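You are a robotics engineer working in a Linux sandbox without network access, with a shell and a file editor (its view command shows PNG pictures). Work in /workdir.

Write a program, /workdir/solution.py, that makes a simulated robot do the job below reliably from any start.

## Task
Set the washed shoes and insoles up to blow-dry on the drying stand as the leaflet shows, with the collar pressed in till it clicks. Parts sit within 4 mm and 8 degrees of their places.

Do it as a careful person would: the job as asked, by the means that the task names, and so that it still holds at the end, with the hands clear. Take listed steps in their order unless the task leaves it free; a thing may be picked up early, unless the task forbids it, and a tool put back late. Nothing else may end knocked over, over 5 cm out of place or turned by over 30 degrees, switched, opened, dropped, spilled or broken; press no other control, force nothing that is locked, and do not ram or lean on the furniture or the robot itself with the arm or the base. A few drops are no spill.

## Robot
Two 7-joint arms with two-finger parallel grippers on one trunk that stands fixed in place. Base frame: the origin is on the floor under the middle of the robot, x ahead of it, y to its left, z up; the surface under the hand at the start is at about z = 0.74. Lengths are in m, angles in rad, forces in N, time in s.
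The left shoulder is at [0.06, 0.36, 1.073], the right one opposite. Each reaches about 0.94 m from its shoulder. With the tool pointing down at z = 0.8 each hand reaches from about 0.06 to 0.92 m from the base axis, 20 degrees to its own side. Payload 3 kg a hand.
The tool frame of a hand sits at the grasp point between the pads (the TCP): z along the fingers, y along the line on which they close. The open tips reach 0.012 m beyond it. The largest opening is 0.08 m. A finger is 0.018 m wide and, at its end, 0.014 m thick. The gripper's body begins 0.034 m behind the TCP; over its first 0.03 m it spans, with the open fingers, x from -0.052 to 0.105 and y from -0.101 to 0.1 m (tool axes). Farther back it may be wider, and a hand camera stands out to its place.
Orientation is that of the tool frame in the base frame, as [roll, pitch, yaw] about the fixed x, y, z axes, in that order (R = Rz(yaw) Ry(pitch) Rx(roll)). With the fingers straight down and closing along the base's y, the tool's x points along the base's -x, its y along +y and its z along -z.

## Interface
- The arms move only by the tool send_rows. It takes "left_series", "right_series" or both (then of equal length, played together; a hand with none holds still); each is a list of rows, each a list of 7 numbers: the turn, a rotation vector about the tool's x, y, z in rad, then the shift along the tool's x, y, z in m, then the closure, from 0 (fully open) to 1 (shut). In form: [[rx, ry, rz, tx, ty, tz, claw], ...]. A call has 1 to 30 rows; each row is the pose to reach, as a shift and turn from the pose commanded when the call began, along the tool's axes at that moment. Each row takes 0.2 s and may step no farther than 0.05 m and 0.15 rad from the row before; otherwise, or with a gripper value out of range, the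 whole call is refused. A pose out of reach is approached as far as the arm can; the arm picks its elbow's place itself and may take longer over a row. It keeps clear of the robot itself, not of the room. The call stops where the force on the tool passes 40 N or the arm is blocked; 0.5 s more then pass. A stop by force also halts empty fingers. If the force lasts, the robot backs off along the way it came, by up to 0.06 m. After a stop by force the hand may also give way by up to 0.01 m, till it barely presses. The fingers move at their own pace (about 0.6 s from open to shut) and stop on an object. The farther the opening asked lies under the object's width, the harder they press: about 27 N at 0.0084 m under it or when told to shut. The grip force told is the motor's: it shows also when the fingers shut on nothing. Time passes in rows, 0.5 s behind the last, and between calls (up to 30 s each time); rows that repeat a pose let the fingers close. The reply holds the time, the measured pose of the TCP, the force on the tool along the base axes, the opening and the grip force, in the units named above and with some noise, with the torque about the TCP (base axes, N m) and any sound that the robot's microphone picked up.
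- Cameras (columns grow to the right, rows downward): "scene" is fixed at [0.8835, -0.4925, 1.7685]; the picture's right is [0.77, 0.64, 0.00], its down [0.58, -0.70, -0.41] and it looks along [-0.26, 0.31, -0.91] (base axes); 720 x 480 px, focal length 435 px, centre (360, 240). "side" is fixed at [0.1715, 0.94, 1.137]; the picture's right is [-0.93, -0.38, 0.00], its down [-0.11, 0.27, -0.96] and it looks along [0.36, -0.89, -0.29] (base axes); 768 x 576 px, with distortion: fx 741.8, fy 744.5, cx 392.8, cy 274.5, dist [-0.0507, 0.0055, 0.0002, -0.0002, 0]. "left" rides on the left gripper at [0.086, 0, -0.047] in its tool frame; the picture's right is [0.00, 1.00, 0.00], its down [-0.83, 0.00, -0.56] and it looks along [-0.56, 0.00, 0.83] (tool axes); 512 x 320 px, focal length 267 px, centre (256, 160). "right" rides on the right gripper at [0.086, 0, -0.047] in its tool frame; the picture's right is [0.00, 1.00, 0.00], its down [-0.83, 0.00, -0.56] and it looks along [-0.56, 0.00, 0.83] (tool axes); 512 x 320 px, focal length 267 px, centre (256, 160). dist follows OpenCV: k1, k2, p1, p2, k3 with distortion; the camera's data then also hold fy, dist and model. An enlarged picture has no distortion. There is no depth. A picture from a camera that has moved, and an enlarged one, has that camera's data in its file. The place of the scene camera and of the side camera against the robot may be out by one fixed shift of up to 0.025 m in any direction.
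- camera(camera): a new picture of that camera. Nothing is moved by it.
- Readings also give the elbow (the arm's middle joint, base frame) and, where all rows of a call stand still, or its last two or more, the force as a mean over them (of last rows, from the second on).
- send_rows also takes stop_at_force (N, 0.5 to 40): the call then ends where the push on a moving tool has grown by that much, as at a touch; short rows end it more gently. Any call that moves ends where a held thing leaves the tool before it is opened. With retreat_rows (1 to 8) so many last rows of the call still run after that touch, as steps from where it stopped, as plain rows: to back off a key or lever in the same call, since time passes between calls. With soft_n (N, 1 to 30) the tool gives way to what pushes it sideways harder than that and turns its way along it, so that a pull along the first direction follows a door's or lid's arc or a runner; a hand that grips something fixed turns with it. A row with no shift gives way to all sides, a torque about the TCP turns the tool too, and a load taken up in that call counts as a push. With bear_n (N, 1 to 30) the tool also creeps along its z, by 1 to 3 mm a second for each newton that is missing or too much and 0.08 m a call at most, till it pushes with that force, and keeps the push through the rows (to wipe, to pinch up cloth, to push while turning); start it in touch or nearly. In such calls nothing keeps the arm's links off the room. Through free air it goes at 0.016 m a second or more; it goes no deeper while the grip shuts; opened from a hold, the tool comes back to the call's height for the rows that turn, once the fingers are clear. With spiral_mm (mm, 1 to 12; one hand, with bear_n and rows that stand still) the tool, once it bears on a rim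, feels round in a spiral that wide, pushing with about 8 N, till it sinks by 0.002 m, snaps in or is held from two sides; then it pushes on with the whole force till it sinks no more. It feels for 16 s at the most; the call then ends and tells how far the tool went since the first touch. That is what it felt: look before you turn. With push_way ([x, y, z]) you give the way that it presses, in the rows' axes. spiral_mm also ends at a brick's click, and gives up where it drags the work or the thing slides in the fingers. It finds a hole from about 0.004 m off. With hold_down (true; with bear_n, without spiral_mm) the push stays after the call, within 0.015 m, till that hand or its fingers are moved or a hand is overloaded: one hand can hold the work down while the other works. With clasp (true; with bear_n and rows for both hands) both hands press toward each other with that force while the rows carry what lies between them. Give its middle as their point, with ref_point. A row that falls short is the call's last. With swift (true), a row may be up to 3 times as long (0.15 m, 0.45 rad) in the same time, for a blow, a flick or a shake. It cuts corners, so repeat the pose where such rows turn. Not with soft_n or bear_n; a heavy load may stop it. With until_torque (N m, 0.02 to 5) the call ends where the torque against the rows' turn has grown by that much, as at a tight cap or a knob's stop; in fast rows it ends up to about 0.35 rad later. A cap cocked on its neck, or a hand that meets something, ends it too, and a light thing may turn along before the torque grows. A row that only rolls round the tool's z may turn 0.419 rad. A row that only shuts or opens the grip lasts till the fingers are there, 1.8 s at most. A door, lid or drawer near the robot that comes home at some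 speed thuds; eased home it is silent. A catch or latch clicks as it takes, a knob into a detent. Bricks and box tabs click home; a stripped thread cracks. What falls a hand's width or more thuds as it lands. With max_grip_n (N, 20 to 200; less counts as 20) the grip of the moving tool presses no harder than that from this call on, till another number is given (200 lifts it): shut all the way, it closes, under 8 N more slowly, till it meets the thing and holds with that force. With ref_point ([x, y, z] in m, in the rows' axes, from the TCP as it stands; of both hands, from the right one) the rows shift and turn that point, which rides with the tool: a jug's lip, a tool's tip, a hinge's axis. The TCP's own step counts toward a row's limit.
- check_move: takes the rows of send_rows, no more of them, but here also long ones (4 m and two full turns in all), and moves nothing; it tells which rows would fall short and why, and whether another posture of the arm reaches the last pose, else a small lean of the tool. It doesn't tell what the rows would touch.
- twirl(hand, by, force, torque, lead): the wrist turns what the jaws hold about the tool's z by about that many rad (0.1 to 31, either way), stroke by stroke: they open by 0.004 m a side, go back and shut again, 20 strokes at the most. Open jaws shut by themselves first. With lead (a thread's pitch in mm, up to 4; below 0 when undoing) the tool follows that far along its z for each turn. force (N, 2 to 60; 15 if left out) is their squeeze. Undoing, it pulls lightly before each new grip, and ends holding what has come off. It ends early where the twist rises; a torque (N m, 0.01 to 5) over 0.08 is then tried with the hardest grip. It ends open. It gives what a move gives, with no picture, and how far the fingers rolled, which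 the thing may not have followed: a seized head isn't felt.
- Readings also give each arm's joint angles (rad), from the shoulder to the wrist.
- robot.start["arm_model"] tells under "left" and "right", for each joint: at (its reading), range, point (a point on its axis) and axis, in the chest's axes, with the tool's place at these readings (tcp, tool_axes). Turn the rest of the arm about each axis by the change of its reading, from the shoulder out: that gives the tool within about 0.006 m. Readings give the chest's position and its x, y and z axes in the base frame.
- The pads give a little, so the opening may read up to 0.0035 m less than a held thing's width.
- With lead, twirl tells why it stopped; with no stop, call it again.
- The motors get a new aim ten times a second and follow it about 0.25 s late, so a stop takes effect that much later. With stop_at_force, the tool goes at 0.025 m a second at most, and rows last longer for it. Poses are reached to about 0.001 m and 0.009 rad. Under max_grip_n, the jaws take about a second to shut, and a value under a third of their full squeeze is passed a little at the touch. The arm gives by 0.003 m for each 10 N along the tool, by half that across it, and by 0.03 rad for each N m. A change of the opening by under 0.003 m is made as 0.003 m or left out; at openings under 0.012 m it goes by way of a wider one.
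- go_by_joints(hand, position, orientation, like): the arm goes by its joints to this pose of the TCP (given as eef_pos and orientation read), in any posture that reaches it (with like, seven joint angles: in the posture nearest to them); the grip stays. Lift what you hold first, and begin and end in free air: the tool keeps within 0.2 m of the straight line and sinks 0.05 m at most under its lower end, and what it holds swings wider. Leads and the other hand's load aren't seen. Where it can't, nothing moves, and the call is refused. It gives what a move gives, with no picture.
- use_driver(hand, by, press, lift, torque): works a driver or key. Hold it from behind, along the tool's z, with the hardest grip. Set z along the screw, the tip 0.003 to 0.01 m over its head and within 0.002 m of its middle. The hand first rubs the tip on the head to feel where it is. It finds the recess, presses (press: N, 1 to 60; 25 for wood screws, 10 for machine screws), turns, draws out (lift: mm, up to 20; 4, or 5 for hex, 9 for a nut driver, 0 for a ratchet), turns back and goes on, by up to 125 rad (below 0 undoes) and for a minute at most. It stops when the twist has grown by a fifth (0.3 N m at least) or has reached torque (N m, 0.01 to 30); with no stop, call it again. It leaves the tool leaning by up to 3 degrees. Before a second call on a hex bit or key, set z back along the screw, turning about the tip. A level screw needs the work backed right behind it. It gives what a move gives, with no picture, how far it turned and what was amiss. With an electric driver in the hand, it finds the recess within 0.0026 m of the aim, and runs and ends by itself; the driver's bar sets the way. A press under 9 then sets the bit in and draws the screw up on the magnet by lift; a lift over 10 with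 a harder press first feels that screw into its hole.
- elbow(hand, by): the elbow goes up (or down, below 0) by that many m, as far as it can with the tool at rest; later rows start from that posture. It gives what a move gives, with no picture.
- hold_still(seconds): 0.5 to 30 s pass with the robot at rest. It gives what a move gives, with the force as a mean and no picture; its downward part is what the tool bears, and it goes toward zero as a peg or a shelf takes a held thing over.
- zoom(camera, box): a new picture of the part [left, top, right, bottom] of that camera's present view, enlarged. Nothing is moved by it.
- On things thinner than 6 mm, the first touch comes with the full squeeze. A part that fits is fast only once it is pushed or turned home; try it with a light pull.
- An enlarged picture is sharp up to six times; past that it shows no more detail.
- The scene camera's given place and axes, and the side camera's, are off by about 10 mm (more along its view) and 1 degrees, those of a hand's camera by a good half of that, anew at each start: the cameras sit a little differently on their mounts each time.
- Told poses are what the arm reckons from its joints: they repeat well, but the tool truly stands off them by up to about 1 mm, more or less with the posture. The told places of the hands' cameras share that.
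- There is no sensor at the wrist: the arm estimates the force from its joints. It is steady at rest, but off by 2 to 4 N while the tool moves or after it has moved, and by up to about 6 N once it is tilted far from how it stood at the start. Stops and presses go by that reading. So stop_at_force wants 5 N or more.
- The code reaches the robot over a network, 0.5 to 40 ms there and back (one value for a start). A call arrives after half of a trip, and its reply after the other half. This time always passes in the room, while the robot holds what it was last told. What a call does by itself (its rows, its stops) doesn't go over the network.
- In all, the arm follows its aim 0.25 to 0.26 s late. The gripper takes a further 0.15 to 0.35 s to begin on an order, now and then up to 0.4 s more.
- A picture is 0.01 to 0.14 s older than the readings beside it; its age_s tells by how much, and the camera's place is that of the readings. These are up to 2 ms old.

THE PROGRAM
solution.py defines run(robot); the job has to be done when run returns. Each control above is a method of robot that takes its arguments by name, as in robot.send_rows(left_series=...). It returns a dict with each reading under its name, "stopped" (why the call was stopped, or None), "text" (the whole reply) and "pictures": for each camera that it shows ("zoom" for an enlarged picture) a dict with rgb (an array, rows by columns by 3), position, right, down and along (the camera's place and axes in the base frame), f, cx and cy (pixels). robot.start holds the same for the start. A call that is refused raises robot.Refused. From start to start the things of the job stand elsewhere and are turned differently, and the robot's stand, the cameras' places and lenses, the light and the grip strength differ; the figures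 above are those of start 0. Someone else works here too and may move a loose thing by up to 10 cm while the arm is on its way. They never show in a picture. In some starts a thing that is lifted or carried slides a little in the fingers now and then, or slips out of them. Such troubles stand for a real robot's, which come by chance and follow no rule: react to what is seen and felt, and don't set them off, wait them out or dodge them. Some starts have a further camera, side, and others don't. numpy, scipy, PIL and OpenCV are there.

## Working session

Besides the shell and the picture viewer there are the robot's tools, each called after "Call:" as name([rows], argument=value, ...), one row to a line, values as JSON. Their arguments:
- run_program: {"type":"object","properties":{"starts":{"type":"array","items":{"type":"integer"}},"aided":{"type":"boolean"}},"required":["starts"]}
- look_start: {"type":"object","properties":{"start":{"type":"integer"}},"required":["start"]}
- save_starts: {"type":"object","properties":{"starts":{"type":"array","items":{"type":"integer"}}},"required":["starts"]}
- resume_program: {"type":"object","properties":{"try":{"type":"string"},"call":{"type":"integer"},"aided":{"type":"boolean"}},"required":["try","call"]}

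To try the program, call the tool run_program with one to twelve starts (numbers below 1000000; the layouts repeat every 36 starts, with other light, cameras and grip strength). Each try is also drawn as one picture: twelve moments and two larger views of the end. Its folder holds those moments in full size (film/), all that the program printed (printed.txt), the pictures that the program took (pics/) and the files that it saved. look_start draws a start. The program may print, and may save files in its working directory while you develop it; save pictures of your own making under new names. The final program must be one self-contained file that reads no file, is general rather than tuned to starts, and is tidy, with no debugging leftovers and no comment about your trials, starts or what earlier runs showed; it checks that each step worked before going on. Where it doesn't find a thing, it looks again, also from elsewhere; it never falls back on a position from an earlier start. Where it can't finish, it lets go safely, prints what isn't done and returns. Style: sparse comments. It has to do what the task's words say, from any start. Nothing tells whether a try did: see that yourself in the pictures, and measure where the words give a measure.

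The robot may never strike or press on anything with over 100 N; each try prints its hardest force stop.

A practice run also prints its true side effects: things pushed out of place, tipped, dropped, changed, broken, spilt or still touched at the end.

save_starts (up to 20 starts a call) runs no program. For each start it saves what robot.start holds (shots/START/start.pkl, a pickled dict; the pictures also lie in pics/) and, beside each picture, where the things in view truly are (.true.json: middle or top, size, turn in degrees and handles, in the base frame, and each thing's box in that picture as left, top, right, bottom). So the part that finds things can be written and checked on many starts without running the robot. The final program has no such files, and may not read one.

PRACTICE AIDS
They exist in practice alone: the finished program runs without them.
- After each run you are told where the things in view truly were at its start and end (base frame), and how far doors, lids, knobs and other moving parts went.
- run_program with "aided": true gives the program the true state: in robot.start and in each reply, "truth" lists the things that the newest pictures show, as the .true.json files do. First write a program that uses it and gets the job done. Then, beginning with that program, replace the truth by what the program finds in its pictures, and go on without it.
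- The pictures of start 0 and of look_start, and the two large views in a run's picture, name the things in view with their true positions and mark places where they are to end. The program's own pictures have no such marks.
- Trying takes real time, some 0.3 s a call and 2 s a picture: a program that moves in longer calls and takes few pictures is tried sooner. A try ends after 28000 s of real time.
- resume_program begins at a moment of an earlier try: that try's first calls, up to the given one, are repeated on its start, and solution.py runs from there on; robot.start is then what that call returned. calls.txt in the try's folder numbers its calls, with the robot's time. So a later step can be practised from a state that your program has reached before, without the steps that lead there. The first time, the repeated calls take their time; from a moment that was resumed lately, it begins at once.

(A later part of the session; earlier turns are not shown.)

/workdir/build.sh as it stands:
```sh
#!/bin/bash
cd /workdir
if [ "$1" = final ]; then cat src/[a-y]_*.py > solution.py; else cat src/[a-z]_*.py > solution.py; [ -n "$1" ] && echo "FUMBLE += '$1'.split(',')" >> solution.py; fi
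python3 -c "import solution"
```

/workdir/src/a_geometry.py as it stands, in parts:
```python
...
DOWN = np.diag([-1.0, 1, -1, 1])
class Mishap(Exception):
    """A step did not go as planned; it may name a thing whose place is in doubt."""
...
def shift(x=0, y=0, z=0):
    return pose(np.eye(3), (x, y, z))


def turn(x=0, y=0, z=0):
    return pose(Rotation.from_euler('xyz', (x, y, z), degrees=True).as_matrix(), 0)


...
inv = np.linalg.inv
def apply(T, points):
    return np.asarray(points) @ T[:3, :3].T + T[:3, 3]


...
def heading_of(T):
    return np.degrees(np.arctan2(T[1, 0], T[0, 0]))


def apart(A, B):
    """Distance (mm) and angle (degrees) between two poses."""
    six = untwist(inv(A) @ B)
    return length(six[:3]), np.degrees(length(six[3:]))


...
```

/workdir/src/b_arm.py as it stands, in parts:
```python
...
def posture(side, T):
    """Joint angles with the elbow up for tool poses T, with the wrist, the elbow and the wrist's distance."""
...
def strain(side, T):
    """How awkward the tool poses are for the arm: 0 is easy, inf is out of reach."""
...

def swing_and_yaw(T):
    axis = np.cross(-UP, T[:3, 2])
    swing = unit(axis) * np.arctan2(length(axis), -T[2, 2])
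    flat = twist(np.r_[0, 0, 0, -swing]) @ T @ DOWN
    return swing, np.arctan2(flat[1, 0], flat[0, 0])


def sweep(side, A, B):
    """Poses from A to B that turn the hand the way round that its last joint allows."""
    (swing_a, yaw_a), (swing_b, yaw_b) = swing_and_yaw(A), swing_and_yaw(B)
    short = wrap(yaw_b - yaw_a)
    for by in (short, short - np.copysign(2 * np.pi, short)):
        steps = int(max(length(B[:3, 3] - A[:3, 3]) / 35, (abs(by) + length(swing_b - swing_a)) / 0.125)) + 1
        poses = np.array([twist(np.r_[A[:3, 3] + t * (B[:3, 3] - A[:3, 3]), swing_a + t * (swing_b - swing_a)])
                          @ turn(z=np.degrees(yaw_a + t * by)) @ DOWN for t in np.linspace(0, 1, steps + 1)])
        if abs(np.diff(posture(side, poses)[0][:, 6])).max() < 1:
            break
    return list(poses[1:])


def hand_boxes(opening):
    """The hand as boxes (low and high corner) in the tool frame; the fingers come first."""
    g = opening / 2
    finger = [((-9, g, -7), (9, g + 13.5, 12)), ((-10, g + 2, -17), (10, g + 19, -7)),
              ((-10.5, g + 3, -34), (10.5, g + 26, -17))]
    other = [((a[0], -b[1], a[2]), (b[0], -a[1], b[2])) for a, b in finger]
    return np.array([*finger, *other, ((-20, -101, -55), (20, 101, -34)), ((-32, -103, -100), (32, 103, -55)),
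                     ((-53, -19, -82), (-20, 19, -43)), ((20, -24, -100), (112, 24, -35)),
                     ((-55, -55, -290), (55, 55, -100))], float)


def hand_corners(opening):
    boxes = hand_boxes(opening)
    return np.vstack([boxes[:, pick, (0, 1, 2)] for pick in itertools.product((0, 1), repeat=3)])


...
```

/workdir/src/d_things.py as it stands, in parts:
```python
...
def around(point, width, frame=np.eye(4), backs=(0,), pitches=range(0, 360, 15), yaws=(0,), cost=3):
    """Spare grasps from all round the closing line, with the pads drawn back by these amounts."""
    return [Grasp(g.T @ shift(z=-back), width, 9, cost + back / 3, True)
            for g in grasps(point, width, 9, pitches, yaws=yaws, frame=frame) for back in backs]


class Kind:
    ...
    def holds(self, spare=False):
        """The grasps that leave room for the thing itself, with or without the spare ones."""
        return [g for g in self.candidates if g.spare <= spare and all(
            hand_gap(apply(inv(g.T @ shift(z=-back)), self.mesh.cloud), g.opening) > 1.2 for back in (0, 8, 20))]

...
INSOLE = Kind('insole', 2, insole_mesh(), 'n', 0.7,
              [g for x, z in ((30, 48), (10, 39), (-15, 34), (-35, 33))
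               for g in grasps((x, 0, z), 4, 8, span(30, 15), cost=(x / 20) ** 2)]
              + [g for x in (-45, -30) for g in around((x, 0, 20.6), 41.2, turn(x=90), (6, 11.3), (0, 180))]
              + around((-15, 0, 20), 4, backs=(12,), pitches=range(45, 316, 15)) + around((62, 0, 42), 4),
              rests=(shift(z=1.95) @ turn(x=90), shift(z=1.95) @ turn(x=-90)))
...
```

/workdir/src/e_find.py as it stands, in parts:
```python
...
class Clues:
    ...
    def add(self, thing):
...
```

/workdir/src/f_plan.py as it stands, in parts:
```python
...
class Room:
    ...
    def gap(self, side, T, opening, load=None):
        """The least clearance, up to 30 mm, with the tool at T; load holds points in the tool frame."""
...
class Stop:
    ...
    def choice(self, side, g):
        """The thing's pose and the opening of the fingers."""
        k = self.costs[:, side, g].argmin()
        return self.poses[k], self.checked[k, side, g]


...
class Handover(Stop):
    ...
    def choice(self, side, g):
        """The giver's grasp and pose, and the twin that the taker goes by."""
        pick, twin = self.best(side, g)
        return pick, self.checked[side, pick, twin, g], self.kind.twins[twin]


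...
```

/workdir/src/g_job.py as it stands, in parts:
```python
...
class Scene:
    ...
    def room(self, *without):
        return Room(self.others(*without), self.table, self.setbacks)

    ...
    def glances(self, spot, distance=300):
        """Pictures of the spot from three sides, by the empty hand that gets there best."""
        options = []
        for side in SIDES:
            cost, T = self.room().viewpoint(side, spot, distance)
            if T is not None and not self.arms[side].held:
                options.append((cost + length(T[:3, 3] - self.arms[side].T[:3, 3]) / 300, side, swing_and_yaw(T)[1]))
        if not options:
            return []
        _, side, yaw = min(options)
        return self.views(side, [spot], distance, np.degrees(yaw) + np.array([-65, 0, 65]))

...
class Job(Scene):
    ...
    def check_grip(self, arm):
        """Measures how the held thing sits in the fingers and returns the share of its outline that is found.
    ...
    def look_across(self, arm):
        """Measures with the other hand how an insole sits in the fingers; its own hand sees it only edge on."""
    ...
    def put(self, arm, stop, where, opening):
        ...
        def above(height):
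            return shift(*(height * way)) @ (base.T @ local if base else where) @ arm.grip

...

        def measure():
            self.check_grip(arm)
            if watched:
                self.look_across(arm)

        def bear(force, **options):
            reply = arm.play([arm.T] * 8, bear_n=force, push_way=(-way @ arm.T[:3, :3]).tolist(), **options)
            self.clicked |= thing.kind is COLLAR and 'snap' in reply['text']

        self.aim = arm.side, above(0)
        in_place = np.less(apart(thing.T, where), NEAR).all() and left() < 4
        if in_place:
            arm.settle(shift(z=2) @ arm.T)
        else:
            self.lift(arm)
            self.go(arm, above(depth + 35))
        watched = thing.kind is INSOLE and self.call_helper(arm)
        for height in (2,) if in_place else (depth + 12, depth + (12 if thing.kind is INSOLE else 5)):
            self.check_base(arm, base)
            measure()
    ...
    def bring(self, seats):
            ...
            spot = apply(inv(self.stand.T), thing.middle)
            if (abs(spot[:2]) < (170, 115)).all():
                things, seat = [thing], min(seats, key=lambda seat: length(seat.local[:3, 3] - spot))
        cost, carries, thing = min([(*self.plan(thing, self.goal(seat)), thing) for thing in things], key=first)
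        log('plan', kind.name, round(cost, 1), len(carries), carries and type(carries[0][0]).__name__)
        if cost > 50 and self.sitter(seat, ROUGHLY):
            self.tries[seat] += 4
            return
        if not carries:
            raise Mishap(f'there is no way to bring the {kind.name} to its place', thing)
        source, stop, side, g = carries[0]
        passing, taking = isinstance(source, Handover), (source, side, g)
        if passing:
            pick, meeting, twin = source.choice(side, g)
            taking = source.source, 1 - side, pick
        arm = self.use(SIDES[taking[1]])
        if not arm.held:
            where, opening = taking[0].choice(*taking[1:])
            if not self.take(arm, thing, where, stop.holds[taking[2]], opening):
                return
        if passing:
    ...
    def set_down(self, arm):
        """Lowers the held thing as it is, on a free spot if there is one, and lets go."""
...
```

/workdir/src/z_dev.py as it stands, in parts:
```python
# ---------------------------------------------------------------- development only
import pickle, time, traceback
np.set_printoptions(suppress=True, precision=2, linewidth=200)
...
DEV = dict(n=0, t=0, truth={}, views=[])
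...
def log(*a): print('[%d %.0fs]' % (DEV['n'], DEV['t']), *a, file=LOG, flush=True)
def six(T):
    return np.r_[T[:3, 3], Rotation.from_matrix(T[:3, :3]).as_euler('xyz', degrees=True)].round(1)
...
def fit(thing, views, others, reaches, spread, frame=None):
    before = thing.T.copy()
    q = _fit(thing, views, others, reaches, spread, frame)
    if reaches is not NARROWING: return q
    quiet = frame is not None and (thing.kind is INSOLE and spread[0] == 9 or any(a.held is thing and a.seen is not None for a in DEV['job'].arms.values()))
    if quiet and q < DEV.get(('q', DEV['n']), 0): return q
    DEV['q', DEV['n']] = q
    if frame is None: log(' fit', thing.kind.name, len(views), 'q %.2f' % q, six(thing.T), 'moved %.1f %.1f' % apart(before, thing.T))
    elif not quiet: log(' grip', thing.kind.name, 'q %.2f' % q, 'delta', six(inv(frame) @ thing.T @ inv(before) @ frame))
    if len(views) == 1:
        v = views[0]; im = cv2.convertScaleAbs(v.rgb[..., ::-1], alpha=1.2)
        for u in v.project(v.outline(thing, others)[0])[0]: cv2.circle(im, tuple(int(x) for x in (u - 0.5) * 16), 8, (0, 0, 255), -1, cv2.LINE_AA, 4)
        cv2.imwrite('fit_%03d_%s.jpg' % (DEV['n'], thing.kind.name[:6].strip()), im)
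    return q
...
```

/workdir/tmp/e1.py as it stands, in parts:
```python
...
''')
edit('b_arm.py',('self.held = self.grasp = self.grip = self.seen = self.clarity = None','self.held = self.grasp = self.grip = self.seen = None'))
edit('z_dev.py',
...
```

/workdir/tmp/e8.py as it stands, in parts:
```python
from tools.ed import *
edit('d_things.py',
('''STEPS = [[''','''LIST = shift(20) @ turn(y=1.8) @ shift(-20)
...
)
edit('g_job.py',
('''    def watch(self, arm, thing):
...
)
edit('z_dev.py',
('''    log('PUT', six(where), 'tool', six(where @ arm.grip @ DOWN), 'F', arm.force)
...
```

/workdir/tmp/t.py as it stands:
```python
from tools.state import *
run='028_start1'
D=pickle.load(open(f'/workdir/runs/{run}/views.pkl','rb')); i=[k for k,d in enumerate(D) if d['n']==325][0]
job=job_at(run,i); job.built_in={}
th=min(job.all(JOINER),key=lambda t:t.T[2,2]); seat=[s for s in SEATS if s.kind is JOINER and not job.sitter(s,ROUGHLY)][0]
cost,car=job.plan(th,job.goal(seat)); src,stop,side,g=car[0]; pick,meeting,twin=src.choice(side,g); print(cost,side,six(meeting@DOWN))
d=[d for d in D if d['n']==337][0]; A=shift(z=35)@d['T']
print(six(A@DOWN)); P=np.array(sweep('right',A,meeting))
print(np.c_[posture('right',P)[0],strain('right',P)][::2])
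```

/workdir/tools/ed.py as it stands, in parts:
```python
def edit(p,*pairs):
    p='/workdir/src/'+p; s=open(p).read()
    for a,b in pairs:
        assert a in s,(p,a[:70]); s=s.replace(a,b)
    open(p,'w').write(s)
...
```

```bash
cd /workdir; cp -r src bak/src5; cat > tmp/e.py <<'E'
from tools.ed import *
cut('b_arm.py',"def swing_and_yaw","def hand_boxes",'''def sweep(side, A, B):
    """Poses on the straight line from A to B that turn the hand the way its joints would."""
    ends = np.array([A, B])
    joints = posture(side, ends)[0]
    joints[:, ::2] *= 1 if side == 'right' else -1

    def blend(pair, steps):
        return np.linspace(pair[0], pair[1], steps + 1)

    def turns(steps):
        q = blend(joints, steps)
        R = Rotation.from_euler('ZY', np.c_[q[:, 0], q[:, 1] + q[:, 3]]) * Rotation.from_euler('ZYZ', q[:, 4:])
        errors = (R[[0, -1]].inv() * Rotation.from_matrix(ends[:, :3, :3])).as_rotvec()
        return R * Rotation.from_rotvec(blend(errors, steps))

    R = turns(20)
    steps = int(max(apart(A, B)[0] / 35, 20 * (R[:-1].inv() * R[1:]).magnitude().max() / 0.125)) + 1
    return list(map(pose, turns(steps).as_matrix(), blend(ends[:, :3, 3], steps)))[1:]


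''')
edit('g_job.py',
("""side, swing_and_yaw(T)[1]))""","""side, heading_of(T @ DOWN)))"""),
("np.degrees(yaw) + np.array","yaw + np.array"),
("""        def measure():
            self.check_grip(arm)
            if watched:
                self.look_across(arm)
""","""        def check_room():
            if self.room(thing).gap(arm.side, above(0), arm.gap) < -2 or np.isinf(strain(arm.side, above(0))):
                raise Mishap(f'the {thing.kind.name} has turned too far in the fingers')

        def measure():
            self.check_grip(arm)
            if watched:
                self.look_across(arm)
            check_room()
"""),
("""        self.aim = arm.side, above(0)
""","""        self.aim = arm.side, above(0)
        check_room()
"""),
("""        if not carries:
            raise Mishap(""","""        if not carries:
            for arm in self.arms.values():
                if arm.held:
                    self.set_down(arm)
            raise Mishap("""))
edit('d_things.py',
("""              + [g for x in (-45, -30) for g in around((x, 0, 20.6), 41.2, turn(x=90), (6, 11.3), (0, 180))]
""","""              + [g for x in (-45, -30) for back, tilts in ((6, (0,)), (11.3, (0,)), (13.2, (-12, 12)), (15, (-24, 24)))
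                 for g in around((x, 0, 20.6), 41.2, turn(x=90), (back,), np.add.outer((0, 180), tilts).ravel())]
"""))
E
./py tmp/e.py; ./build.sh; cat >> tmp/t.py <<'E'
rng=np.random.default_rng(0); bad=0; mx=0; n=0; tilt=0
for k in range(400):
    E=[]
    while len(E)<2:
        T=shift(rng.uniform(420,800),rng.uniform(-400,100),rng.uniform(100,300))@turn(z=rng.uniform(0,360))@turn(y=rng.choice([0,0,20,45,90]))@turn(z=rng.uniform(0,360))@DOWN
        if strain('right',T)<8: E.append(T)
    P=np.array([E[0]]+sweep('right',*E)); assert max(apart(P[-1],E[1]))<1e-3
    mx=max(mx,max(apart(a,b)[1] for a,b in zip(P,P[1:]))); bad+=np.isinf(strain('right',P)).any(); n+=len(P)
print(bad,mx,n/400)
for g in INSOLE.holds(True):
    if g.width>40 and abs(g.T[0,3]+45)<7: 
        T=INSOLE.rests[0]@g.T
        if T[2,2]<0: print(six(T@DOWN), apply(T,hand_corners(60))[:,2].min().round(1))
E
./py tmp/t.py
```

```text
42.884920636827054 0 [500.   0. 200.   0. -40.  40.]
[ 456.9 -352.6   55.6    5.2   -0.2  -17.9]
[[ 0.12  0.19  0.    2.75  0.25  0.12  0.1   0.12]
 [ 0.27  0.14  0.    2.77  0.15  0.02  0.16  0.11]
 [ 0.39  0.11  0.    2.76  0.02 -0.06  0.23  0.1 ]
 [ 0.54  0.12  0.    2.71  0.12 -0.15  0.08  0.09]
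 [ 0.63  0.15  0.    2.64  0.09 -0.23  0.02  0.08]
 [ 0.68  0.21  0.    2.54 -0.03 -0.31  0.01  0.08]]
11 7.18123977908105 20.545
[-45.  -20.6   8.    0.    0.  180. ] -4.1
[-45.  -20.6   8.   -0.    0.    0. ] -4.1
[-45.  -20.6  13.3   0.    0.  180. ] 1.2
[-45.  -20.6  13.3  -0.    0.    0. ] 1.2
[-42.3 -20.6  14.9   0.  -12.  180. ] 1.3
[-42.3 -20.6  14.9  -0.   12.    0. ] 1.3
[-47.7 -20.6  14.9   0.   12.  180. ] 1.3
[-47.7 -20.6  14.9  -0.  -12.    0. ] 1.3
[-38.9 -20.6  15.7  -0.   24.   -0. ] 1.0
[ -51.1  -20.6   15.7    0.    24.  -180. ] 1.0
[-51.1 -20.6  15.7  -0.  -24.    0. ] 1.0
```

```bash
cd /workdir; sed -i 's/(15, (-24, 24))/(15.3, (-24, 24))/' src/d_things.py; cat > tmp/e.py <<'E'
from tools.ed import *
edit('z_dev.py',
("import pickle, time, traceback","import pickle, time, traceback, warnings; warnings.filterwarnings('ignore')"),
("""    if frame is None: log(' fit',""","""    if frame is None:
        key = ('f', DEV['n'], id(thing))
        if q < DEV.get(key, -1) + 0.05: return q
        DEV[key] = q
    if frame is None: log(' fit',"""))
E
./py tmp/e.py; ./build.sh; cat > tools/sum.sh <<'E'
#!/bin/bash
# short summary of runs
for d in /workdir/runs/$1*; do echo "== $(basename $d) $(tail -1 $d/printed.txt)"; grep -E "MISHAP|LOOK|REFUSED|Error|Stuck|thud|ADOPT|plan .* ([3-9][0-9]\.|inf)" $d/log.txt | cut -c1-${2:-130} | head -${3:-12}; done
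E
```

```text
(no output)
```

Call:
run_program(starts=[12,13,14,15,16,17,18,19,20,21,22,23], aided=true)

```text
start 12: the program ran to its end; ended at 1153 s after 799 calls; force stops 0; side effects: air holster was pushed out of place; picture: runs/029_start12/film.png
truly, at the start (base frame, m): drying stand middle [0.765, 0.013, 0.761], turned -85.0 degrees; washed green shoe middle [0.459, 0.228, 0.774], turned -28.0 degrees; washed insole middle [0.814, 0.31, 0.782], turned -90.0 degrees; pipe joiner middle [0.574, 0.115, 0.771], turned -91.0 degrees; air spout middle [0.592, -0.325, 0.768], turned -48.0 degrees; washed green shoe middle [0.643, 0.312, 0.774], turned -89.0 degrees; washed insole middle [0.854, 0.309, 0.782], turned -90.0 degrees; pipe joiner middle [0.63, -0.233, 0.771], turned 101.0 degrees; air spout middle [0.487, -0.419, 0.768], turned -57.0 degrees; scent cartridge middle [0.749, -0.208, 0.751], turned -77.0 degrees; travel hair dryer middle [0.532, -0.104, 0.761], turned -150.0 degrees; dryer collar middle [0.728, -0.367, 0.76], turned 41.0 degrees; wooden insole holder middle [0.835, 0.31, 0.76], turned -90.0 degrees; wooden dryer holder middle [0.838, -0.24, 0.758], turned -90.0 degrees
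truly, at the end (base frame, m): drying stand middle [0.766, 0.013, 0.761], turned -85.0 degrees; washed green shoe middle [0.805, 0.078, 0.786], turned -85.0 degrees; washed insole middle [0.86, 0.084, 0.784], turned -85.0 degrees; pipe joiner middle [0.815, -0.05, 0.789], turned -119.0 degrees; air spout middle [0.813, -0.01, 0.822], turned -88.0 degrees; washed green shoe middle [0.717, 0.069, 0.786], turned -84.0 degrees; washed insole middle [0.657, 0.064, 0.784], turned -85.0 degrees; pipe joiner middle [0.728, -0.057, 0.789], turned 106.0 degrees; air spout middle [0.725, -0.018, 0.822], turned -86.0 degrees; scent cartridge middle [0.778, -0.119, 0.769], turned -85.0 degrees; travel hair dryer middle [0.78, -0.161, 0.856], turned -85.0 degrees; dryer collar middle [0.777, -0.118, 0.794], turned 81.0 degrees
All parts are in place.
sho 0.7/1/0 sho 1.9/0/0 ins 1.9/0/4 ins 3.4/0/4 joi 1.6/0/3 joi 1.2/0/3 spo 4.1/-1/4 spo 4.3/-3/4 car 0.7/0/0 col 0.7/0/0 dry 1.3/0/1
real 684 robot 1153 calls 798 q3 1.86

start 13: the program ran to its end; ended at 704 s after 492 calls; force stops 0; side effects: none; picture: runs/029_start13/film.png
truly, at the start (base frame, m): drying stand middle [0.621, 0.084, 0.761], turned 7.0 degrees; washed green shoe middle [0.42, 0.351, 0.774], turned -75.0 degrees; washed insole middle [0.773, 0.367, 0.782], turned -105.0 degrees; pipe joiner middle [0.539, -0.131, 0.771], turned -124.0 degrees; air spout middle [0.524, -0.359, 0.768], turned 97.0 degrees; washed green shoe middle [0.602, 0.352, 0.774], turned -114.0 degrees; washed insole middle [0.812, 0.357, 0.782], turned -105.0 degrees; pipe joiner middle [0.564, -0.454, 0.771], turned 137.0 degrees; air spout middle [0.608, -0.209, 0.768], turned -166.0 degrees; scent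 cartridge middle [0.388, -0.093, 0.751], turned 48.0 degrees; travel hair dryer middle [0.747, -0.347, 0.761], turned -167.0 degrees; dryer collar middle [0.386, -0.296, 0.76], turned -144.0 degrees; wooden dryer holder middle [0.738, -0.19, 0.758], turned -90.0 degrees; wooden insole holder middle [0.794, 0.362, 0.76], turned -105.0 degrees; leaflet middle [0.917, 0.03, 0.873], turned -90.0 degrees
truly, at the end (base frame, m): drying stand middle [0.621, 0.084, 0.761], turned 7.0 degrees; washed green shoe middle [0.568, 0.033, 0.786], turned 7.0 degrees; washed insole middle [0.548, 0.179, 0.784], turned 7.0 degrees; pipe joiner middle [0.683, 0.135, 0.789], turned -80.0 degrees; air spout middle [0.653, 0.045, 0.822], turned 5.0 degrees; washed green shoe middle [0.557, 0.119, 0.786], turned 7.0 degrees; washed insole middle [0.574, -0.027, 0.784], turned 7.0 degrees; pipe joiner middle [0.693, 0.048, 0.789], turned 153.0 degrees; air spout middle [0.644, 0.13, 0.822], turned 8.0 degrees; scent cartridge middle [0.752, 0.099, 0.769], turned -173.0 degrees; travel hair dryer middle [0.796, 0.104, 0.855], turned 7.0 degrees; dryer collar middle [0.752, 0.099, 0.794], turned -121.0 degrees
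All parts are in place.
sho 0.9/0/0 sho 1.6/0/0 ins 2.2/0/5 ins 1.2/0/5 joi 1.1/0/3 joi 1.0/0/2 spo 4.5/-2/4 spo 3.4/1/4 car 1.1/0/0 col 1.1/0/0 dry 2.3/0/2
real 440 robot 704 calls 491 q3 0.66

start 14: the program ran to its end; ended at 851 s after 616 calls; force stops 0; side effects: none; picture: runs/029_start14/film.png
truly, at the start (base frame, m): drying stand middle [0.563, -0.086, 0.761], turned -20.0 degrees; washed green shoe middle [0.494, 0.156, 0.774], turned 8.0 degrees; washed insole middle [0.721, 0.206, 0.782], turned -88.0 degrees; pipe joiner middle [0.61, -0.558, 0.771], turned -98.0 degrees; air spout middle [0.385, -0.525, 0.768], turned -176.0 degrees; washed green shoe middle [0.582, 0.318, 0.774], turned -44.0 degrees; washed insole middle [0.761, 0.207, 0.782], turned -88.0 degrees; pipe joiner middle [0.679, -0.451, 0.771], turned -70.0 degrees; air spout middle [0.644, -0.352, 0.768], turned -75.0 degrees; scent cartridge middle [0.428, -0.375, 0.751], turned -133.0 degrees; travel hair dryer middle [0.885, -0.451, 0.762], turned -63.0 degrees; dryer collar middle [0.554, -0.403, 0.76], turned 172.0 degrees; wooden insole holder middle [0.742, 0.207, 0.76], turned -88.0 degrees; wooden dryer holder middle [0.738, -0.34, 0.758], turned -90.0 degrees
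truly, at the end (base frame, m): drying stand middle [0.564, -0.086, 0.761], turned -20.0 degrees; washed green shoe middle [0.491, -0.106, 0.786], turned -20.0 degrees; washed insole middle [0.47, -0.162, 0.784], turned -20.0 degrees; pipe joiner middle [0.611, -0.15, 0.789], turned -77.0 degrees; air spout middle [0.605, -0.055, 0.822], turned -19.0 degrees; washed green shoe middle [0.523, -0.025, 0.786], turned -20.0 degrees; washed insole middle [0.543, 0.032, 0.784], turned -20.0 degrees; pipe joiner middle [0.642, -0.068, 0.789], turned 13.0 degrees; air spout middle [0.574, -0.138, 0.822], turned -19.0 degrees; scent cartridge middle [0.687, -0.131, 0.769], turned 160.0 degrees; travel hair dryer middle [0.729, -0.148, 0.855], turned -21.0 degrees; dryer collar middle [0.687, -0.132, 0.794], turned -154.0 degrees; wooden dryer holder middle [0.738, -0.34, 0.758], turned -90.0 degrees
All parts are in place.
sho 2.3/0/0 sho 0.9/0/0 ins 2.3/0/5 ins 1.5/0/3 joi 1.9/0/3 joi 1.0/0/3 spo 4.4/1/4 spo 3.7/1/4 car 1.1/0/0 col 1.3/0/0 dry 2.6/-1/2
real 492 robot 851 calls 615 q3 0.67

start 15: the program ran to its end; ended at 1376 s after 885 calls; force stops 0; side effects: none; picture: runs/029_start15/film.png
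truly, at the start (base frame, m): drying stand middle [0.453, 0.021, 0.761], turned 177.0 degrees; washed green shoe middle [0.401, 0.35, 0.774], turned 95.0 degrees; washed insole middle [0.733, 0.288, 0.782], turned -94.0 degrees; pipe joiner middle [0.509, -0.231, 0.771], turned 119.0 degrees; air spout middle [0.414, -0.3, 0.768], turned -97.0 degrees; washed green shoe middle [0.609, 0.306, 0.774], turned -82.0 degrees; washed insole middle [0.773, 0.285, 0.782], turned -94.0 degrees; pipe joiner middle [0.742, -0.066, 0.771], turned -152.0 degrees; air spout middle [0.61, -0.165, 0.768], turned -152.0 degrees; scent cartridge middle [0.659, -0.415, 0.751], turned 145.0 degrees; travel hair dryer middle [0.83, -0.287, 0.761], turned 125.0 degrees; dryer collar middle [0.569, -0.327, 0.76], turned 154.0 degrees; wooden insole holder middle [0.755, 0.287, 0.76], turned -94.0 degrees; wooden dryer holder middle [0.738, -0.24, 0.758], turned -90.0 degrees; leaflet middle [0.92, 0.016, 0.873], turned -88.0 degrees
truly, at the end (base frame, m): drying stand middle [0.453, 0.021, 0.761], turned 177.0 degrees; washed green shoe middle [0.512, -0.026, 0.786], turned 177.0 degrees; washed insole middle [0.69, 0.264, 0.742], turned -94.0 degrees; pipe joiner middle [0.509, -0.231, 0.771], turned 119.0 degrees; air spout middle [0.414, -0.3, 0.768], turned -97.0 degrees; washed green shoe middle [0.515, 0.061, 0.786], turned 177.0 degrees; washed insole middle [0.518, 0.122, 0.784], turned 177.0 degrees; pipe joiner middle [0.742, -0.066, 0.771], turned -152.0 degrees; air spout middle [0.61, -0.165, 0.768], turned -152.0 degrees; scent cartridge middle [0.659, -0.415, 0.751], turned 145.0 degrees; travel hair dryer middle [0.83, -0.287, 0.761], turned 125.0 degrees; dryer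 collar middle [0.569, -0.327, 0.76], turned 154.0 degrees
Cannot go on: there is no way to bring the insole to its place
Not in place: insole, joiner, joiner, spout, spout, cartridge, collar, dryer
sho 1.0/0/0 sho 1.9/0/0 ins 2.2/0/5 ins 206.7/0/5 joi 323.7/0/0 joi 247.1/0/0 spo 301.8/31/0 spo 244.6/31/0 car 557.3/-32/0 col 434.2/0/0 dry 643.0/-52/85
real 709 robot 1376 calls 884 q3 0.65

start 16: the program ran to its end; ended at 728 s after 532 calls; force stops 0; side effects: none; picture: runs/029_start16/film.png
truly, at the start (base frame, m): drying stand middle [0.642, -0.113, 0.761], turned 175.0 degrees; washed green shoe middle [0.522, 0.156, 0.774], turned 39.0 degrees; washed insole middle [0.82, 0.207, 0.782], turned -88.0 degrees; pipe joiner middle [0.753, -0.321, 0.771], turned -90.0 degrees; air spout middle [0.523, -0.327, 0.768], turned 61.0 degrees; washed green shoe middle [0.697, 0.285, 0.774], turned -88.0 degrees; washed insole middle [0.86, 0.209, 0.782], turned -88.0 degrees; pipe joiner middle [0.813, -0.425, 0.771], turned -36.0 degrees; air spout middle [0.658, -0.304, 0.768], turned 24.0 degrees; scent cartridge middle [0.668, -0.545, 0.751], turned 75.0 degrees; travel hair dryer middle [0.859, -0.524, 0.762], turned -55.0 degrees; dryer collar middle [0.655, -0.445, 0.76], turned -35.0 degrees; wooden dryer holder middle [0.838, -0.34, 0.758], turned -90.0 degrees
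truly, at the end (base frame, m): drying stand middle [0.642, -0.113, 0.761], turned 175.0 degrees; washed green shoe middle [0.699, -0.161, 0.786], turned 175.0 degrees; washed insole middle [0.711, -0.014, 0.784], turned 175.0 degrees; pipe joiner middle [0.579, -0.063, 0.789], turned -84.0 degrees; air spout middle [0.618, -0.069, 0.822], turned 172.0 degrees; washed green shoe middle [0.706, -0.075, 0.786], turned 175.0 degrees; washed insole middle [0.693, -0.218, 0.784], turned 175.0 degrees; pipe joiner middle [0.572, -0.15, 0.789], turned -39.0 degrees; air spout middle [0.611, -0.155, 0.822], turned 173.0 degrees; scent cartridge middle [0.51, -0.102, 0.769], turned -5.0 degrees; travel hair dryer middle [0.466, -0.098, 0.855], turned 175.0 degrees; dryer collar middle [0.511, -0.101, 0.794], turned 7.0 degrees
All parts are in place.
sho 1.2/0/0 sho 1.9/0/0 ins 2.4/0/5 ins 2.4/0/3 joi 0.9/0/3 joi 1.8/0/3 spo 4.3/-3/4 spo 4.1/-2/4 car 0.8/0/0 col 0.7/0/0 dry 2.3/0/2
real 431 robot 728 calls 531 q3 0.60

start 17: the program ran to its end; ended at 809 s after 583 calls; force stops 2, the hardest at 42 N; side effects: none; picture: runs/029_start17/film.png
truly, at the start (base frame, m): drying stand middle [0.609, 0.018, 0.761], turned -93.0 degrees; washed green shoe middle [0.336, 0.065, 0.774], turned -79.0 degrees; washed insole middle [0.753, 0.349, 0.782], turned -89.0 degrees; pipe joiner middle [0.77, -0.127, 0.771], turned -130.0 degrees; air spout middle [0.57, -0.237, 0.768], turned -100.0 degrees; washed green shoe middle [0.651, 0.311, 0.774], turned -117.0 degrees; washed insole middle [0.793, 0.35, 0.782], turned -89.0 degrees; pipe joiner middle [0.509, -0.209, 0.771], turned 28.0 degrees; air spout middle [0.397, -0.116, 0.768], turned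 0.0 degrees; scent cartridge middle [0.385, -0.276, 0.751], turned -167.0 degrees; travel hair dryer middle [0.754, -0.408, 0.761], turned -160.0 degrees; dryer collar middle [0.552, -0.463, 0.76], turned 127.0 degrees; wooden insole holder middle [0.775, 0.349, 0.76], turned -89.0 degrees; wooden dryer holder middle [0.701, -0.301, 0.758], turned -90.0 degrees
truly, at the end (base frame, m): drying stand middle [0.609, 0.018, 0.761], turned -93.0 degrees; washed green shoe middle [0.657, 0.075, 0.786], turned -93.0 degrees; washed insole middle [0.716, 0.072, 0.784], turned -93.0 degrees; pipe joiner middle [0.561, -0.046, 0.789], turned -110.0 degrees; air spout middle [0.652, -0.012, 0.822], turned -95.0 degrees; washed green shoe middle [0.568, 0.081, 0.786], turned -93.0 degrees; washed insole middle [0.509, 0.085, 0.784], turned -93.0 degrees; pipe joiner middle [0.649, -0.051, 0.789], turned 30.0 degrees; air spout middle [0.563, -0.007, 0.822], turned -92.0 degrees; scent cartridge middle [0.601, -0.113, 0.769], turned -93.0 degrees; travel hair dryer middle [0.598, -0.158, 0.855], turned -94.0 degrees; dryer collar middle [0.601, -0.114, 0.794], turned 166.0 degrees; wooden dryer holder middle [0.701, -0.301, 0.758], turned -90.0 degrees
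All parts are in place.
sho 1.3/0/0 sho 1.1/0/0 ins 1.7/0/3 ins 2.0/0/4 joi 1.7/0/2 joi 1.3/0/3 spo 4.0/1/4 spo 3.8/-2/4 car 1.4/0/0 col 1.1/0/0 dry 2.6/-1/2
real 480 robot 809 calls 582 q3 0.77

start 18: the program ran to its end; ended at 701 s after 534 calls; force stops 0; side effects: none; picture: runs/029_start18/film.png
truly, at the start (base frame, m): drying stand middle [0.596, -0.043, 0.761], turned -91.0 degrees; washed green shoe middle [0.461, 0.257, 0.774], turned -72.0 degrees; washed insole middle [0.716, 0.265, 0.782], turned -90.0 degrees; pipe joiner middle [0.73, -0.448, 0.771], turned 3.0 degrees; air spout middle [0.543, -0.396, 0.768], turned 174.0 degrees; washed green shoe middle [0.604, 0.24, 0.774], turned -85.0 degrees; washed insole middle [0.756, 0.265, 0.782], turned -90.0 degrees; pipe joiner middle [0.42, 0.036, 0.771], turned -117.0 degrees; air spout middle [0.681, -0.535, 0.768], turned 155.0 degrees; scent cartridge middle [0.342, -0.158, 0.751], turned 88.0 degrees; travel hair dryer middle [0.907, -0.336, 0.761], turned 47.0 degrees; dryer collar middle [0.416, -0.42, 0.76], turned 88.0 degrees; wooden dryer holder middle [0.755, -0.342, 0.758], turned -71.0 degrees; wooden insole holder middle [0.738, 0.265, 0.76], turned -90.0 degrees; leaflet middle [0.91, 0.004, 0.873], turned -94.0 degrees
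truly, at the end (base frame, m): drying stand middle [0.596, -0.043, 0.761], turned -91.0 degrees; washed green shoe middle [0.641, 0.016, 0.786], turned -92.0 degrees; washed insole middle [0.494, 0.02, 0.784], turned -91.0 degrees; pipe joiner middle [0.638, -0.111, 0.789], turned 42.0 degrees; air spout middle [0.64, -0.072, 0.822], turned -92.0 degrees; washed green shoe middle [0.552, 0.018, 0.786], turned -92.0 degrees; washed insole middle [0.701, 0.016, 0.784], turned -91.0 degrees; pipe joiner middle [0.55, -0.109, 0.789], turned -144.0 degrees; air spout middle [0.553, -0.07, 0.822], turned -94.0 degrees; scent cartridge middle [0.593, -0.174, 0.769], turned 88.0 degrees; travel hair dryer middle [0.592, -0.219, 0.855], turned -91.0 degrees; dryer collar middle [0.592, -0.175, 0.794], turned 132.0 degrees
All parts are in place.
sho 1.3/-1/0 sho 0.5/-1/0 ins 1.3/0/3 ins 1.8/0/5 joi 1.5/0/2 joi 1.1/0/2 spo 4.0/-3/4 spo 3.4/-1/4 car 1.2/-1/0 col 1.7/0/0 dry 1.9/0/2
real 432 robot 701 calls 533 q3 0.83

start 19: the program ran to its end; ended at 868 s after 622 calls; force stops 0; side effects: none; picture: runs/029_start19/film.png
truly, at the start (base frame, m): drying stand middle [0.647, -0.053, 0.761], turned -17.0 degrees; washed green shoe middle [0.517, 0.231, 0.774], turned 86.0 degrees; washed insole middle [0.898, 0.275, 0.782], turned -104.0 degrees; pipe joiner middle [0.836, -0.41, 0.771], turned -75.0 degrees; air spout middle [0.485, -0.288, 0.768], turned 146.0 degrees; washed green shoe middle [0.667, 0.303, 0.774], turned -51.0 degrees; washed insole middle [0.937, 0.266, 0.782], turned -104.0 degrees; pipe joiner middle [0.641, -0.545, 0.771], turned 81.0 degrees; air spout middle [0.529, -0.422, 0.768], turned 40.0 degrees; scent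 cartridge middle [0.621, -0.434, 0.751], turned -83.0 degrees; travel hair dryer middle [0.685, -0.313, 0.762], turned 122.0 degrees; dryer collar middle [0.703, -0.445, 0.76], turned -104.0 degrees; wooden insole holder middle [0.919, 0.27, 0.76], turned -104.0 degrees
truly, at the end (base frame, m): drying stand middle [0.647, -0.053, 0.761], turned -17.0 degrees; washed green shoe middle [0.578, -0.076, 0.786], turned -17.0 degrees; washed insole middle [0.62, 0.065, 0.784], turned -17.0 degrees; pipe joiner middle [0.699, -0.115, 0.789], turned -85.0 degrees; air spout middle [0.661, -0.103, 0.822], turned -18.0 degrees; washed green shoe middle [0.604, 0.007, 0.786], turned -17.0 degrees; washed insole middle [0.557, -0.133, 0.784], turned -17.0 degrees; pipe joiner middle [0.725, -0.031, 0.789], turned 76.0 degrees; air spout middle [0.687, -0.02, 0.822], turned -16.0 degrees; scent cartridge middle [0.774, -0.092, 0.769], turned 163.0 degrees; travel hair dryer middle [0.815, -0.106, 0.855], turned -18.0 degrees; dryer collar middle [0.773, -0.092, 0.794], turned -93.0 degrees
All parts are in place.
sho 1.9/0/0 sho 1.3/0/0 ins 2.4/0/3 ins 2.7/0/4 joi 0.2/0/2 joi 0.2/0/2 spo 3.5/-1/4 spo 3.2/1/4 car 0.9/0/0 col 0.5/0/0 dry 2.4/-1/2
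real 506 robot 868 calls 621 q3 0.65

start 20: the program ran to its end; ended at 653 s after 489 calls; force stops 0; side effects: none; picture: runs/029_start20/film.png
truly, at the start (base frame, m): drying stand middle [0.66, 0.073, 0.761], turned -87.0 degrees; washed green shoe middle [0.426, 0.48, 0.774], turned 4.0 degrees; washed insole middle [0.786, 0.38, 0.782], turned -100.0 degrees; pipe joiner middle [0.447, 0.014, 0.771], turned -19.0 degrees; air spout middle [0.531, -0.283, 0.768], turned -101.0 degrees; washed green shoe middle [0.612, 0.411, 0.774], turned -85.0 degrees; washed insole middle [0.825, 0.374, 0.782], turned -100.0 degrees; pipe joiner middle [0.413, -0.102, 0.771], turned -149.0 degrees; air spout middle [0.593, -0.184, 0.768], turned -100.0 degrees; scent cartridge middle [0.481, -0.108, 0.751], turned -2.0 degrees; travel hair dryer middle [0.722, -0.22, 0.817], turned -91.0 degrees; dryer collar middle [0.637, -0.435, 0.76], turned -70.0 degrees; wooden dryer holder middle [0.723, -0.175, 0.758], turned -91.0 degrees; leaflet middle [0.91, -0.036, 0.873], turned -89.0 degrees; wooden insole holder middle [0.807, 0.377, 0.76], turned -100.0 degrees
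truly, at the end (base frame, m): drying stand middle [0.66, 0.073, 0.761], turned -87.0 degrees; washed green shoe middle [0.7, 0.135, 0.786], turned -87.0 degrees; washed insole middle [0.553, 0.125, 0.784], turned -87.0 degrees; pipe joiner middle [0.708, 0.008, 0.789], turned -5.0 degrees; air spout middle [0.708, 0.047, 0.822], turned -91.0 degrees; washed green shoe middle [0.614, 0.129, 0.786], turned -87.0 degrees; washed insole middle [0.757, 0.138, 0.784], turned -87.0 degrees; pipe joiner middle [0.619, 0.003, 0.789], turned -143.0 degrees; air spout middle [0.617, 0.043, 0.822], turned -87.0 degrees; scent cartridge middle [0.668, -0.058, 0.769], turned 93.0 degrees; travel hair dryer middle [0.669, -0.104, 0.855], turned -88.0 degrees; dryer collar middle [0.667, -0.059, 0.794], turned -28.0 degrees
All parts are in place.
sho 1.6/0/0 sho 1.0/0/0 ins 3.5/0/5 ins 2.3/0/3 joi 0.7/0/3 joi 0.8/0/2 spo 3.8/0/4 spo 4.1/-4/4 car 1.4/0/0 col 0.2/0/0 dry 2.8/-1/2
real 424 robot 653 calls 488 q3 0.69

start 21: the program ran to its end; ended at 2048 s after 1314 calls; force stops 0; side effects: none; picture: runs/029_start21/film.png
truly, at the start (base frame, m): drying stand middle [0.618, 0.058, 0.761], turned -93.0 degrees; washed green shoe middle [0.371, 0.267, 0.774], turned -152.0 degrees; washed insole middle [0.724, 0.357, 0.782], turned -87.0 degrees; pipe joiner middle [0.413, -0.21, 0.771], turned 35.0 degrees; air spout middle [0.556, -0.29, 0.768], turned 4.0 degrees; washed green shoe middle [0.601, 0.368, 0.774], turned -58.0 degrees; washed insole middle [0.764, 0.359, 0.782], turned -87.0 degrees; pipe joiner middle [0.313, -0.193, 0.771], turned 46.0 degrees; air spout middle [0.517, -0.199, 0.768], turned -98.0 degrees; scent cartridge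 middle [0.39, 0.025, 0.751], turned 5.0 degrees; travel hair dryer middle [0.719, -0.39, 0.761], turned -67.0 degrees; dryer collar middle [0.48, -0.414, 0.76], turned -128.0 degrees; wooden dryer holder middle [0.738, -0.19, 0.758], turned -90.0 degrees; wooden insole holder middle [0.745, 0.358, 0.76], turned -87.0 degrees
truly, at the end (base frame, m): drying stand middle [0.618, 0.059, 0.761], turned -93.0 degrees; washed green shoe middle [0.577, 0.12, 0.786], turned -93.0 degrees; washed insole middle [0.517, 0.122, 0.784], turned -93.0 degrees; pipe joiner middle [0.659, -0.011, 0.789], turned 31.0 degrees; air spout middle [0.572, 0.033, 0.822], turned -91.0 degrees; washed green shoe middle [0.664, 0.116, 0.786], turned -94.0 degrees; washed insole middle [0.724, 0.113, 0.784], turned -93.0 degrees; pipe joiner middle [0.571, -0.006, 0.789], turned 98.0 degrees; air spout middle [0.662, 0.029, 0.822], turned -94.0 degrees; scent cartridge middle [0.611, -0.072, 0.769], turned -93.0 degrees; travel hair dryer middle [0.609, -0.118, 0.855], turned -93.0 degrees; dryer collar middle [0.611, -0.073, 0.794], turned -89.0 degrees
All parts are in place.
sho 0.9/0/0 sho 1.2/-1/0 ins 3.4/0/5 ins 1.4/0/5 joi 0.8/0/3 joi 0.7/0/3 spo 3.3/2/4 spo 4.1/-1/4 car 0.9/0/0 col 0.2/0/0 dry 2.8/0/2
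real 994 robot 2048 calls 1313 q3 0.77

start 22: the program ran to its end; ended at 623 s after 475 calls; force stops 0; side effects: none; picture: runs/029_start22/film.png
truly, at the start (base frame, m): drying stand middle [0.627, 0.02, 0.761], turned -90.0 degrees; washed green shoe middle [0.417, 0.279, 0.774], turned -109.0 degrees; washed insole middle [0.739, 0.336, 0.782], turned -95.0 degrees; pipe joiner middle [0.478, -0.269, 0.772], turned -118.0 degrees; air spout middle [0.779, -0.092, 0.768], turned -82.0 degrees; washed green shoe middle [0.639, 0.34, 0.774], turned -105.0 degrees; washed insole middle [0.779, 0.332, 0.782], turned -95.0 degrees; pipe joiner middle [0.582, -0.386, 0.771], turned 61.0 degrees; air spout middle [0.411, -0.096, 0.768], turned -78.0 degrees; scent cartridge middle [0.428, -0.193, 0.751], turned 80.0 degrees; travel hair dryer middle [0.462, -0.33, 0.761], turned -23.0 degrees; dryer collar middle [0.835, -0.271, 0.76], turned 100.0 degrees; wooden dryer holder middle [0.738, -0.24, 0.758], turned -90.0 degrees; wooden insole holder middle [0.76, 0.334, 0.76], turned -95.0 degrees; leaflet middle [0.922, 0.011, 0.873], turned -90.0 degrees
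truly, at the end (base frame, m): drying stand middle [0.627, 0.02, 0.761], turned -90.0 degrees; washed green shoe middle [0.672, 0.08, 0.786], turned -90.0 degrees; washed insole middle [0.523, 0.078, 0.784], turned -90.0 degrees; pipe joiner middle [0.584, -0.047, 0.789], turned -42.0 degrees; air spout middle [0.583, -0.008, 0.822], turned -89.0 degrees; washed green shoe middle [0.584, 0.082, 0.786], turned -90.0 degrees; washed insole middle [0.731, 0.082, 0.784], turned -90.0 degrees; pipe joiner middle [0.672, -0.047, 0.789], turned 101.0 degrees; air spout middle [0.671, -0.007, 0.822], turned -88.0 degrees; scent cartridge middle [0.628, -0.112, 0.769], turned 90.0 degrees; travel hair dryer middle [0.627, -0.156, 0.855], turned -90.0 degrees; dryer collar middle [0.627, -0.112, 0.794], turned 146.0 degrees
All parts are in place.
sho 2.7/0/0 sho 1.2/0/0 ins 3.0/0/5 ins 2.4/0/5 joi 1.4/0/2 joi 1.4/0/3 spo 3.5/1/4 spo 4.3/2/4 car 1.0/0/0 col 0.0/0/0 dry 1.6/0/2
real 382 robot 623 calls 474 q3 0.78

start 23: the program ran to its end; ended at 698 s after 532 calls; force stops 0; side effects: none; picture: runs/029_start23/film.png
truly, at the start (base frame, m): drying stand middle [0.62, 0.124, 0.761], turned -89.0 degrees; washed green shoe middle [0.326, 0.188, 0.774], turned -111.0 degrees; washed insole middle [0.708, 0.431, 0.782], turned -100.0 degrees; pipe joiner middle [0.787, 0.072, 0.771], turned 145.0 degrees; air spout middle [0.539, -0.355, 0.768], turned 179.0 degrees; washed green shoe middle [0.552, 0.443, 0.774], turned -77.0 degrees; washed insole middle [0.748, 0.424, 0.782], turned -100.0 degrees; pipe joiner middle [0.437, 0.106, 0.771], turned -168.0 degrees; air spout middle [0.485, -0.262, 0.768], turned -128.0 degrees; scent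 cartridge middle [0.523, -0.124, 0.751], turned -5.0 degrees; travel hair dryer middle [0.803, -0.261, 0.761], turned -100.0 degrees; dryer collar middle [0.652, -0.271, 0.76], turned -70.0 degrees; wooden dryer holder middle [0.734, -0.13, 0.758], turned -85.0 degrees; wooden insole holder middle [0.73, 0.428, 0.76], turned -100.0 degrees
truly, at the end (base frame, m): drying stand middle [0.62, 0.124, 0.761], turned -89.0 degrees; washed green shoe middle [0.576, 0.182, 0.786], turned -89.0 degrees; washed insole middle [0.515, 0.184, 0.784], turned -89.0 degrees; pipe joiner middle [0.578, 0.056, 0.789], turned 95.0 degrees; air spout middle [0.576, 0.095, 0.822], turned -88.0 degrees; washed green shoe middle [0.663, 0.185, 0.786], turned -90.0 degrees; washed insole middle [0.723, 0.187, 0.784], turned -89.0 degrees; pipe joiner middle [0.666, 0.058, 0.789], turned 172.0 degrees; air spout middle [0.667, 0.097, 0.822], turned -92.0 degrees; scent cartridge middle [0.623, -0.009, 0.769], turned 91.0 degrees; travel hair dryer middle [0.623, -0.052, 0.855], turned -89.0 degrees; dryer collar middle [0.623, -0.008, 0.794], turned -40.0 degrees
All parts are in place.
sho 1.4/0/0 sho 0.8/-1/0 ins 2.2/0/5 ins 2.0/0/5 joi 1.1/0/2 joi 1.5/0/2 spo 3.4/1/4 spo 4.4/-3/4 car 1.3/0/0 col 0.7/0/0 dry 1.6/0/2
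real 449 robot 698 calls 531 q3 0.61
```

```bash
cd /workdir; tools/sum.sh 029 125 9 | grep -v "^== .*start\(13\|20\|22\)"
```

```text
== 029_start12 real 684 robot 1153 calls 798 q3 1.86
[112 160s] plan insole 34.5 1 Stop
[369 464s] MISHAP the right arm did not get there: out of reach
[399 509s] ADOPT
[412 537s] MISHAP the dryer does not go down into its place
[415 540s] ADOPT
[428 569s] MISHAP the dryer does not go down into its place
[431 573s] ADOPT
[447 596s] MISHAP the dryer is not where it was
[469 630s] plan dryer 49.5 3 Stop
[74 119s] ADOPT
[79 123s] ADOPT
[424 574s] plan dryer 39.8 1 Handover
[446 631s] ADOPT
== 029_start14 real 492 robot 851 calls 615 q3 0.67
[111 170s] MISHAP the shoe is not where it was
[151 230s] ADOPT
[328 452s] MISHAP the spout slipped out of the fingers
[384 532s] plan spout 54.8 1 Handover
[505 698s] plan dryer 42.5 3 Stop
== 029_start15 real 709 robot 1376 calls 884 q3 0.65
[241 356s]   rows {} F [-0.7  0.   0. ] gap 0.0 STOP stopped in row 10 (left hand): the held thing left the tool; the command
[241 356s] MISHAP the insole slipped out of the fingers
[263 390s] plan insole inf 0 []
[263 390s] MISHAP there is no way to bring the insole to its place
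[284 424s] plan insole inf 0 []
[284 424s] MISHAP there is no way to bring the insole to its place
[305 461s] plan insole inf 0 []
[305 461s] MISHAP there is no way to bring the insole to its place
[326 496s] plan insole inf 0 []
== 029_start16 real 431 robot 728 calls 531 q3 0.60
[187 273s] plan insole 38.5 1 Stop
[244 354s] MISHAP the hand met something on its way to the insole
== 029_start17 real 480 robot 809 calls 582 q3 0.77
[69 118s] ADOPT
[70 121s] MISHAP the left arm did not get there: stopped in row 7 (left hand): the force on the tool passed its limit at 40 N
[74 123s] ADOPT
[76 126s] MISHAP the left arm did not get there: stopped in row 3 (left hand): the force on the tool passed its limit at 42 N
[80 129s] ADOPT
[96 145s] MISHAP the shoe is not where it was
[307 430s] MISHAP the spout slipped out of the fingers
== 029_start18 real 432 robot 701 calls 533 q3 0.83
[421 541s] plan dryer 45.5 3 Stop
== 029_start19 real 506 robot 868 calls 621 q3 0.65
[117 167s] plan insole 34.9 1 Stop
[163 234s] plan insole inf 0 []
[163 234s] MISHAP there is no way to bring the insole to its place
[535 749s] MISHAP the right arm did not get there: out of reach
[545 766s] plan dryer 30.4 2 Stop
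[84 126s] MISHAP the shoe is not where it was
== 029_start21 real 994 robot 2048 calls 1313 q3 0.77
[83 127s] MISHAP the shoe is not where it was
[119 181s] MISHAP the shoe slipped out of the fingers
[140 216s] plan shoe 50.2 1 Handover
[153 238s] MISHAP the hand met something on its way to the shoe
[227 367s] plan shoe inf 0 []
[227 367s] MISHAP there is no way to bring the shoe to its place
[587 985s] plan shoe 50.1 1 Handover
[598 1002s] MISHAP the hand met something on its way to the shoe
[693 1174s] plan shoe inf 0 []
[238 310s] ADOPT
== 029_start23 real 449 robot 698 calls 531 q3 0.61
[18 31s] LOOK the right arm did not get there: stopped in row 8 (right hand): the arm was blocked (forearm on something outsi
[101 152s] ADOPT
[152 214s] MISHAP the insole does not go down into its place
[423 542s] ADOPT
[428 546s] ADOPT
[511 662s] MISHAP the right arm did not get there: stopped in row 8 (right hand): the arm was blocked (forearm on something o
```

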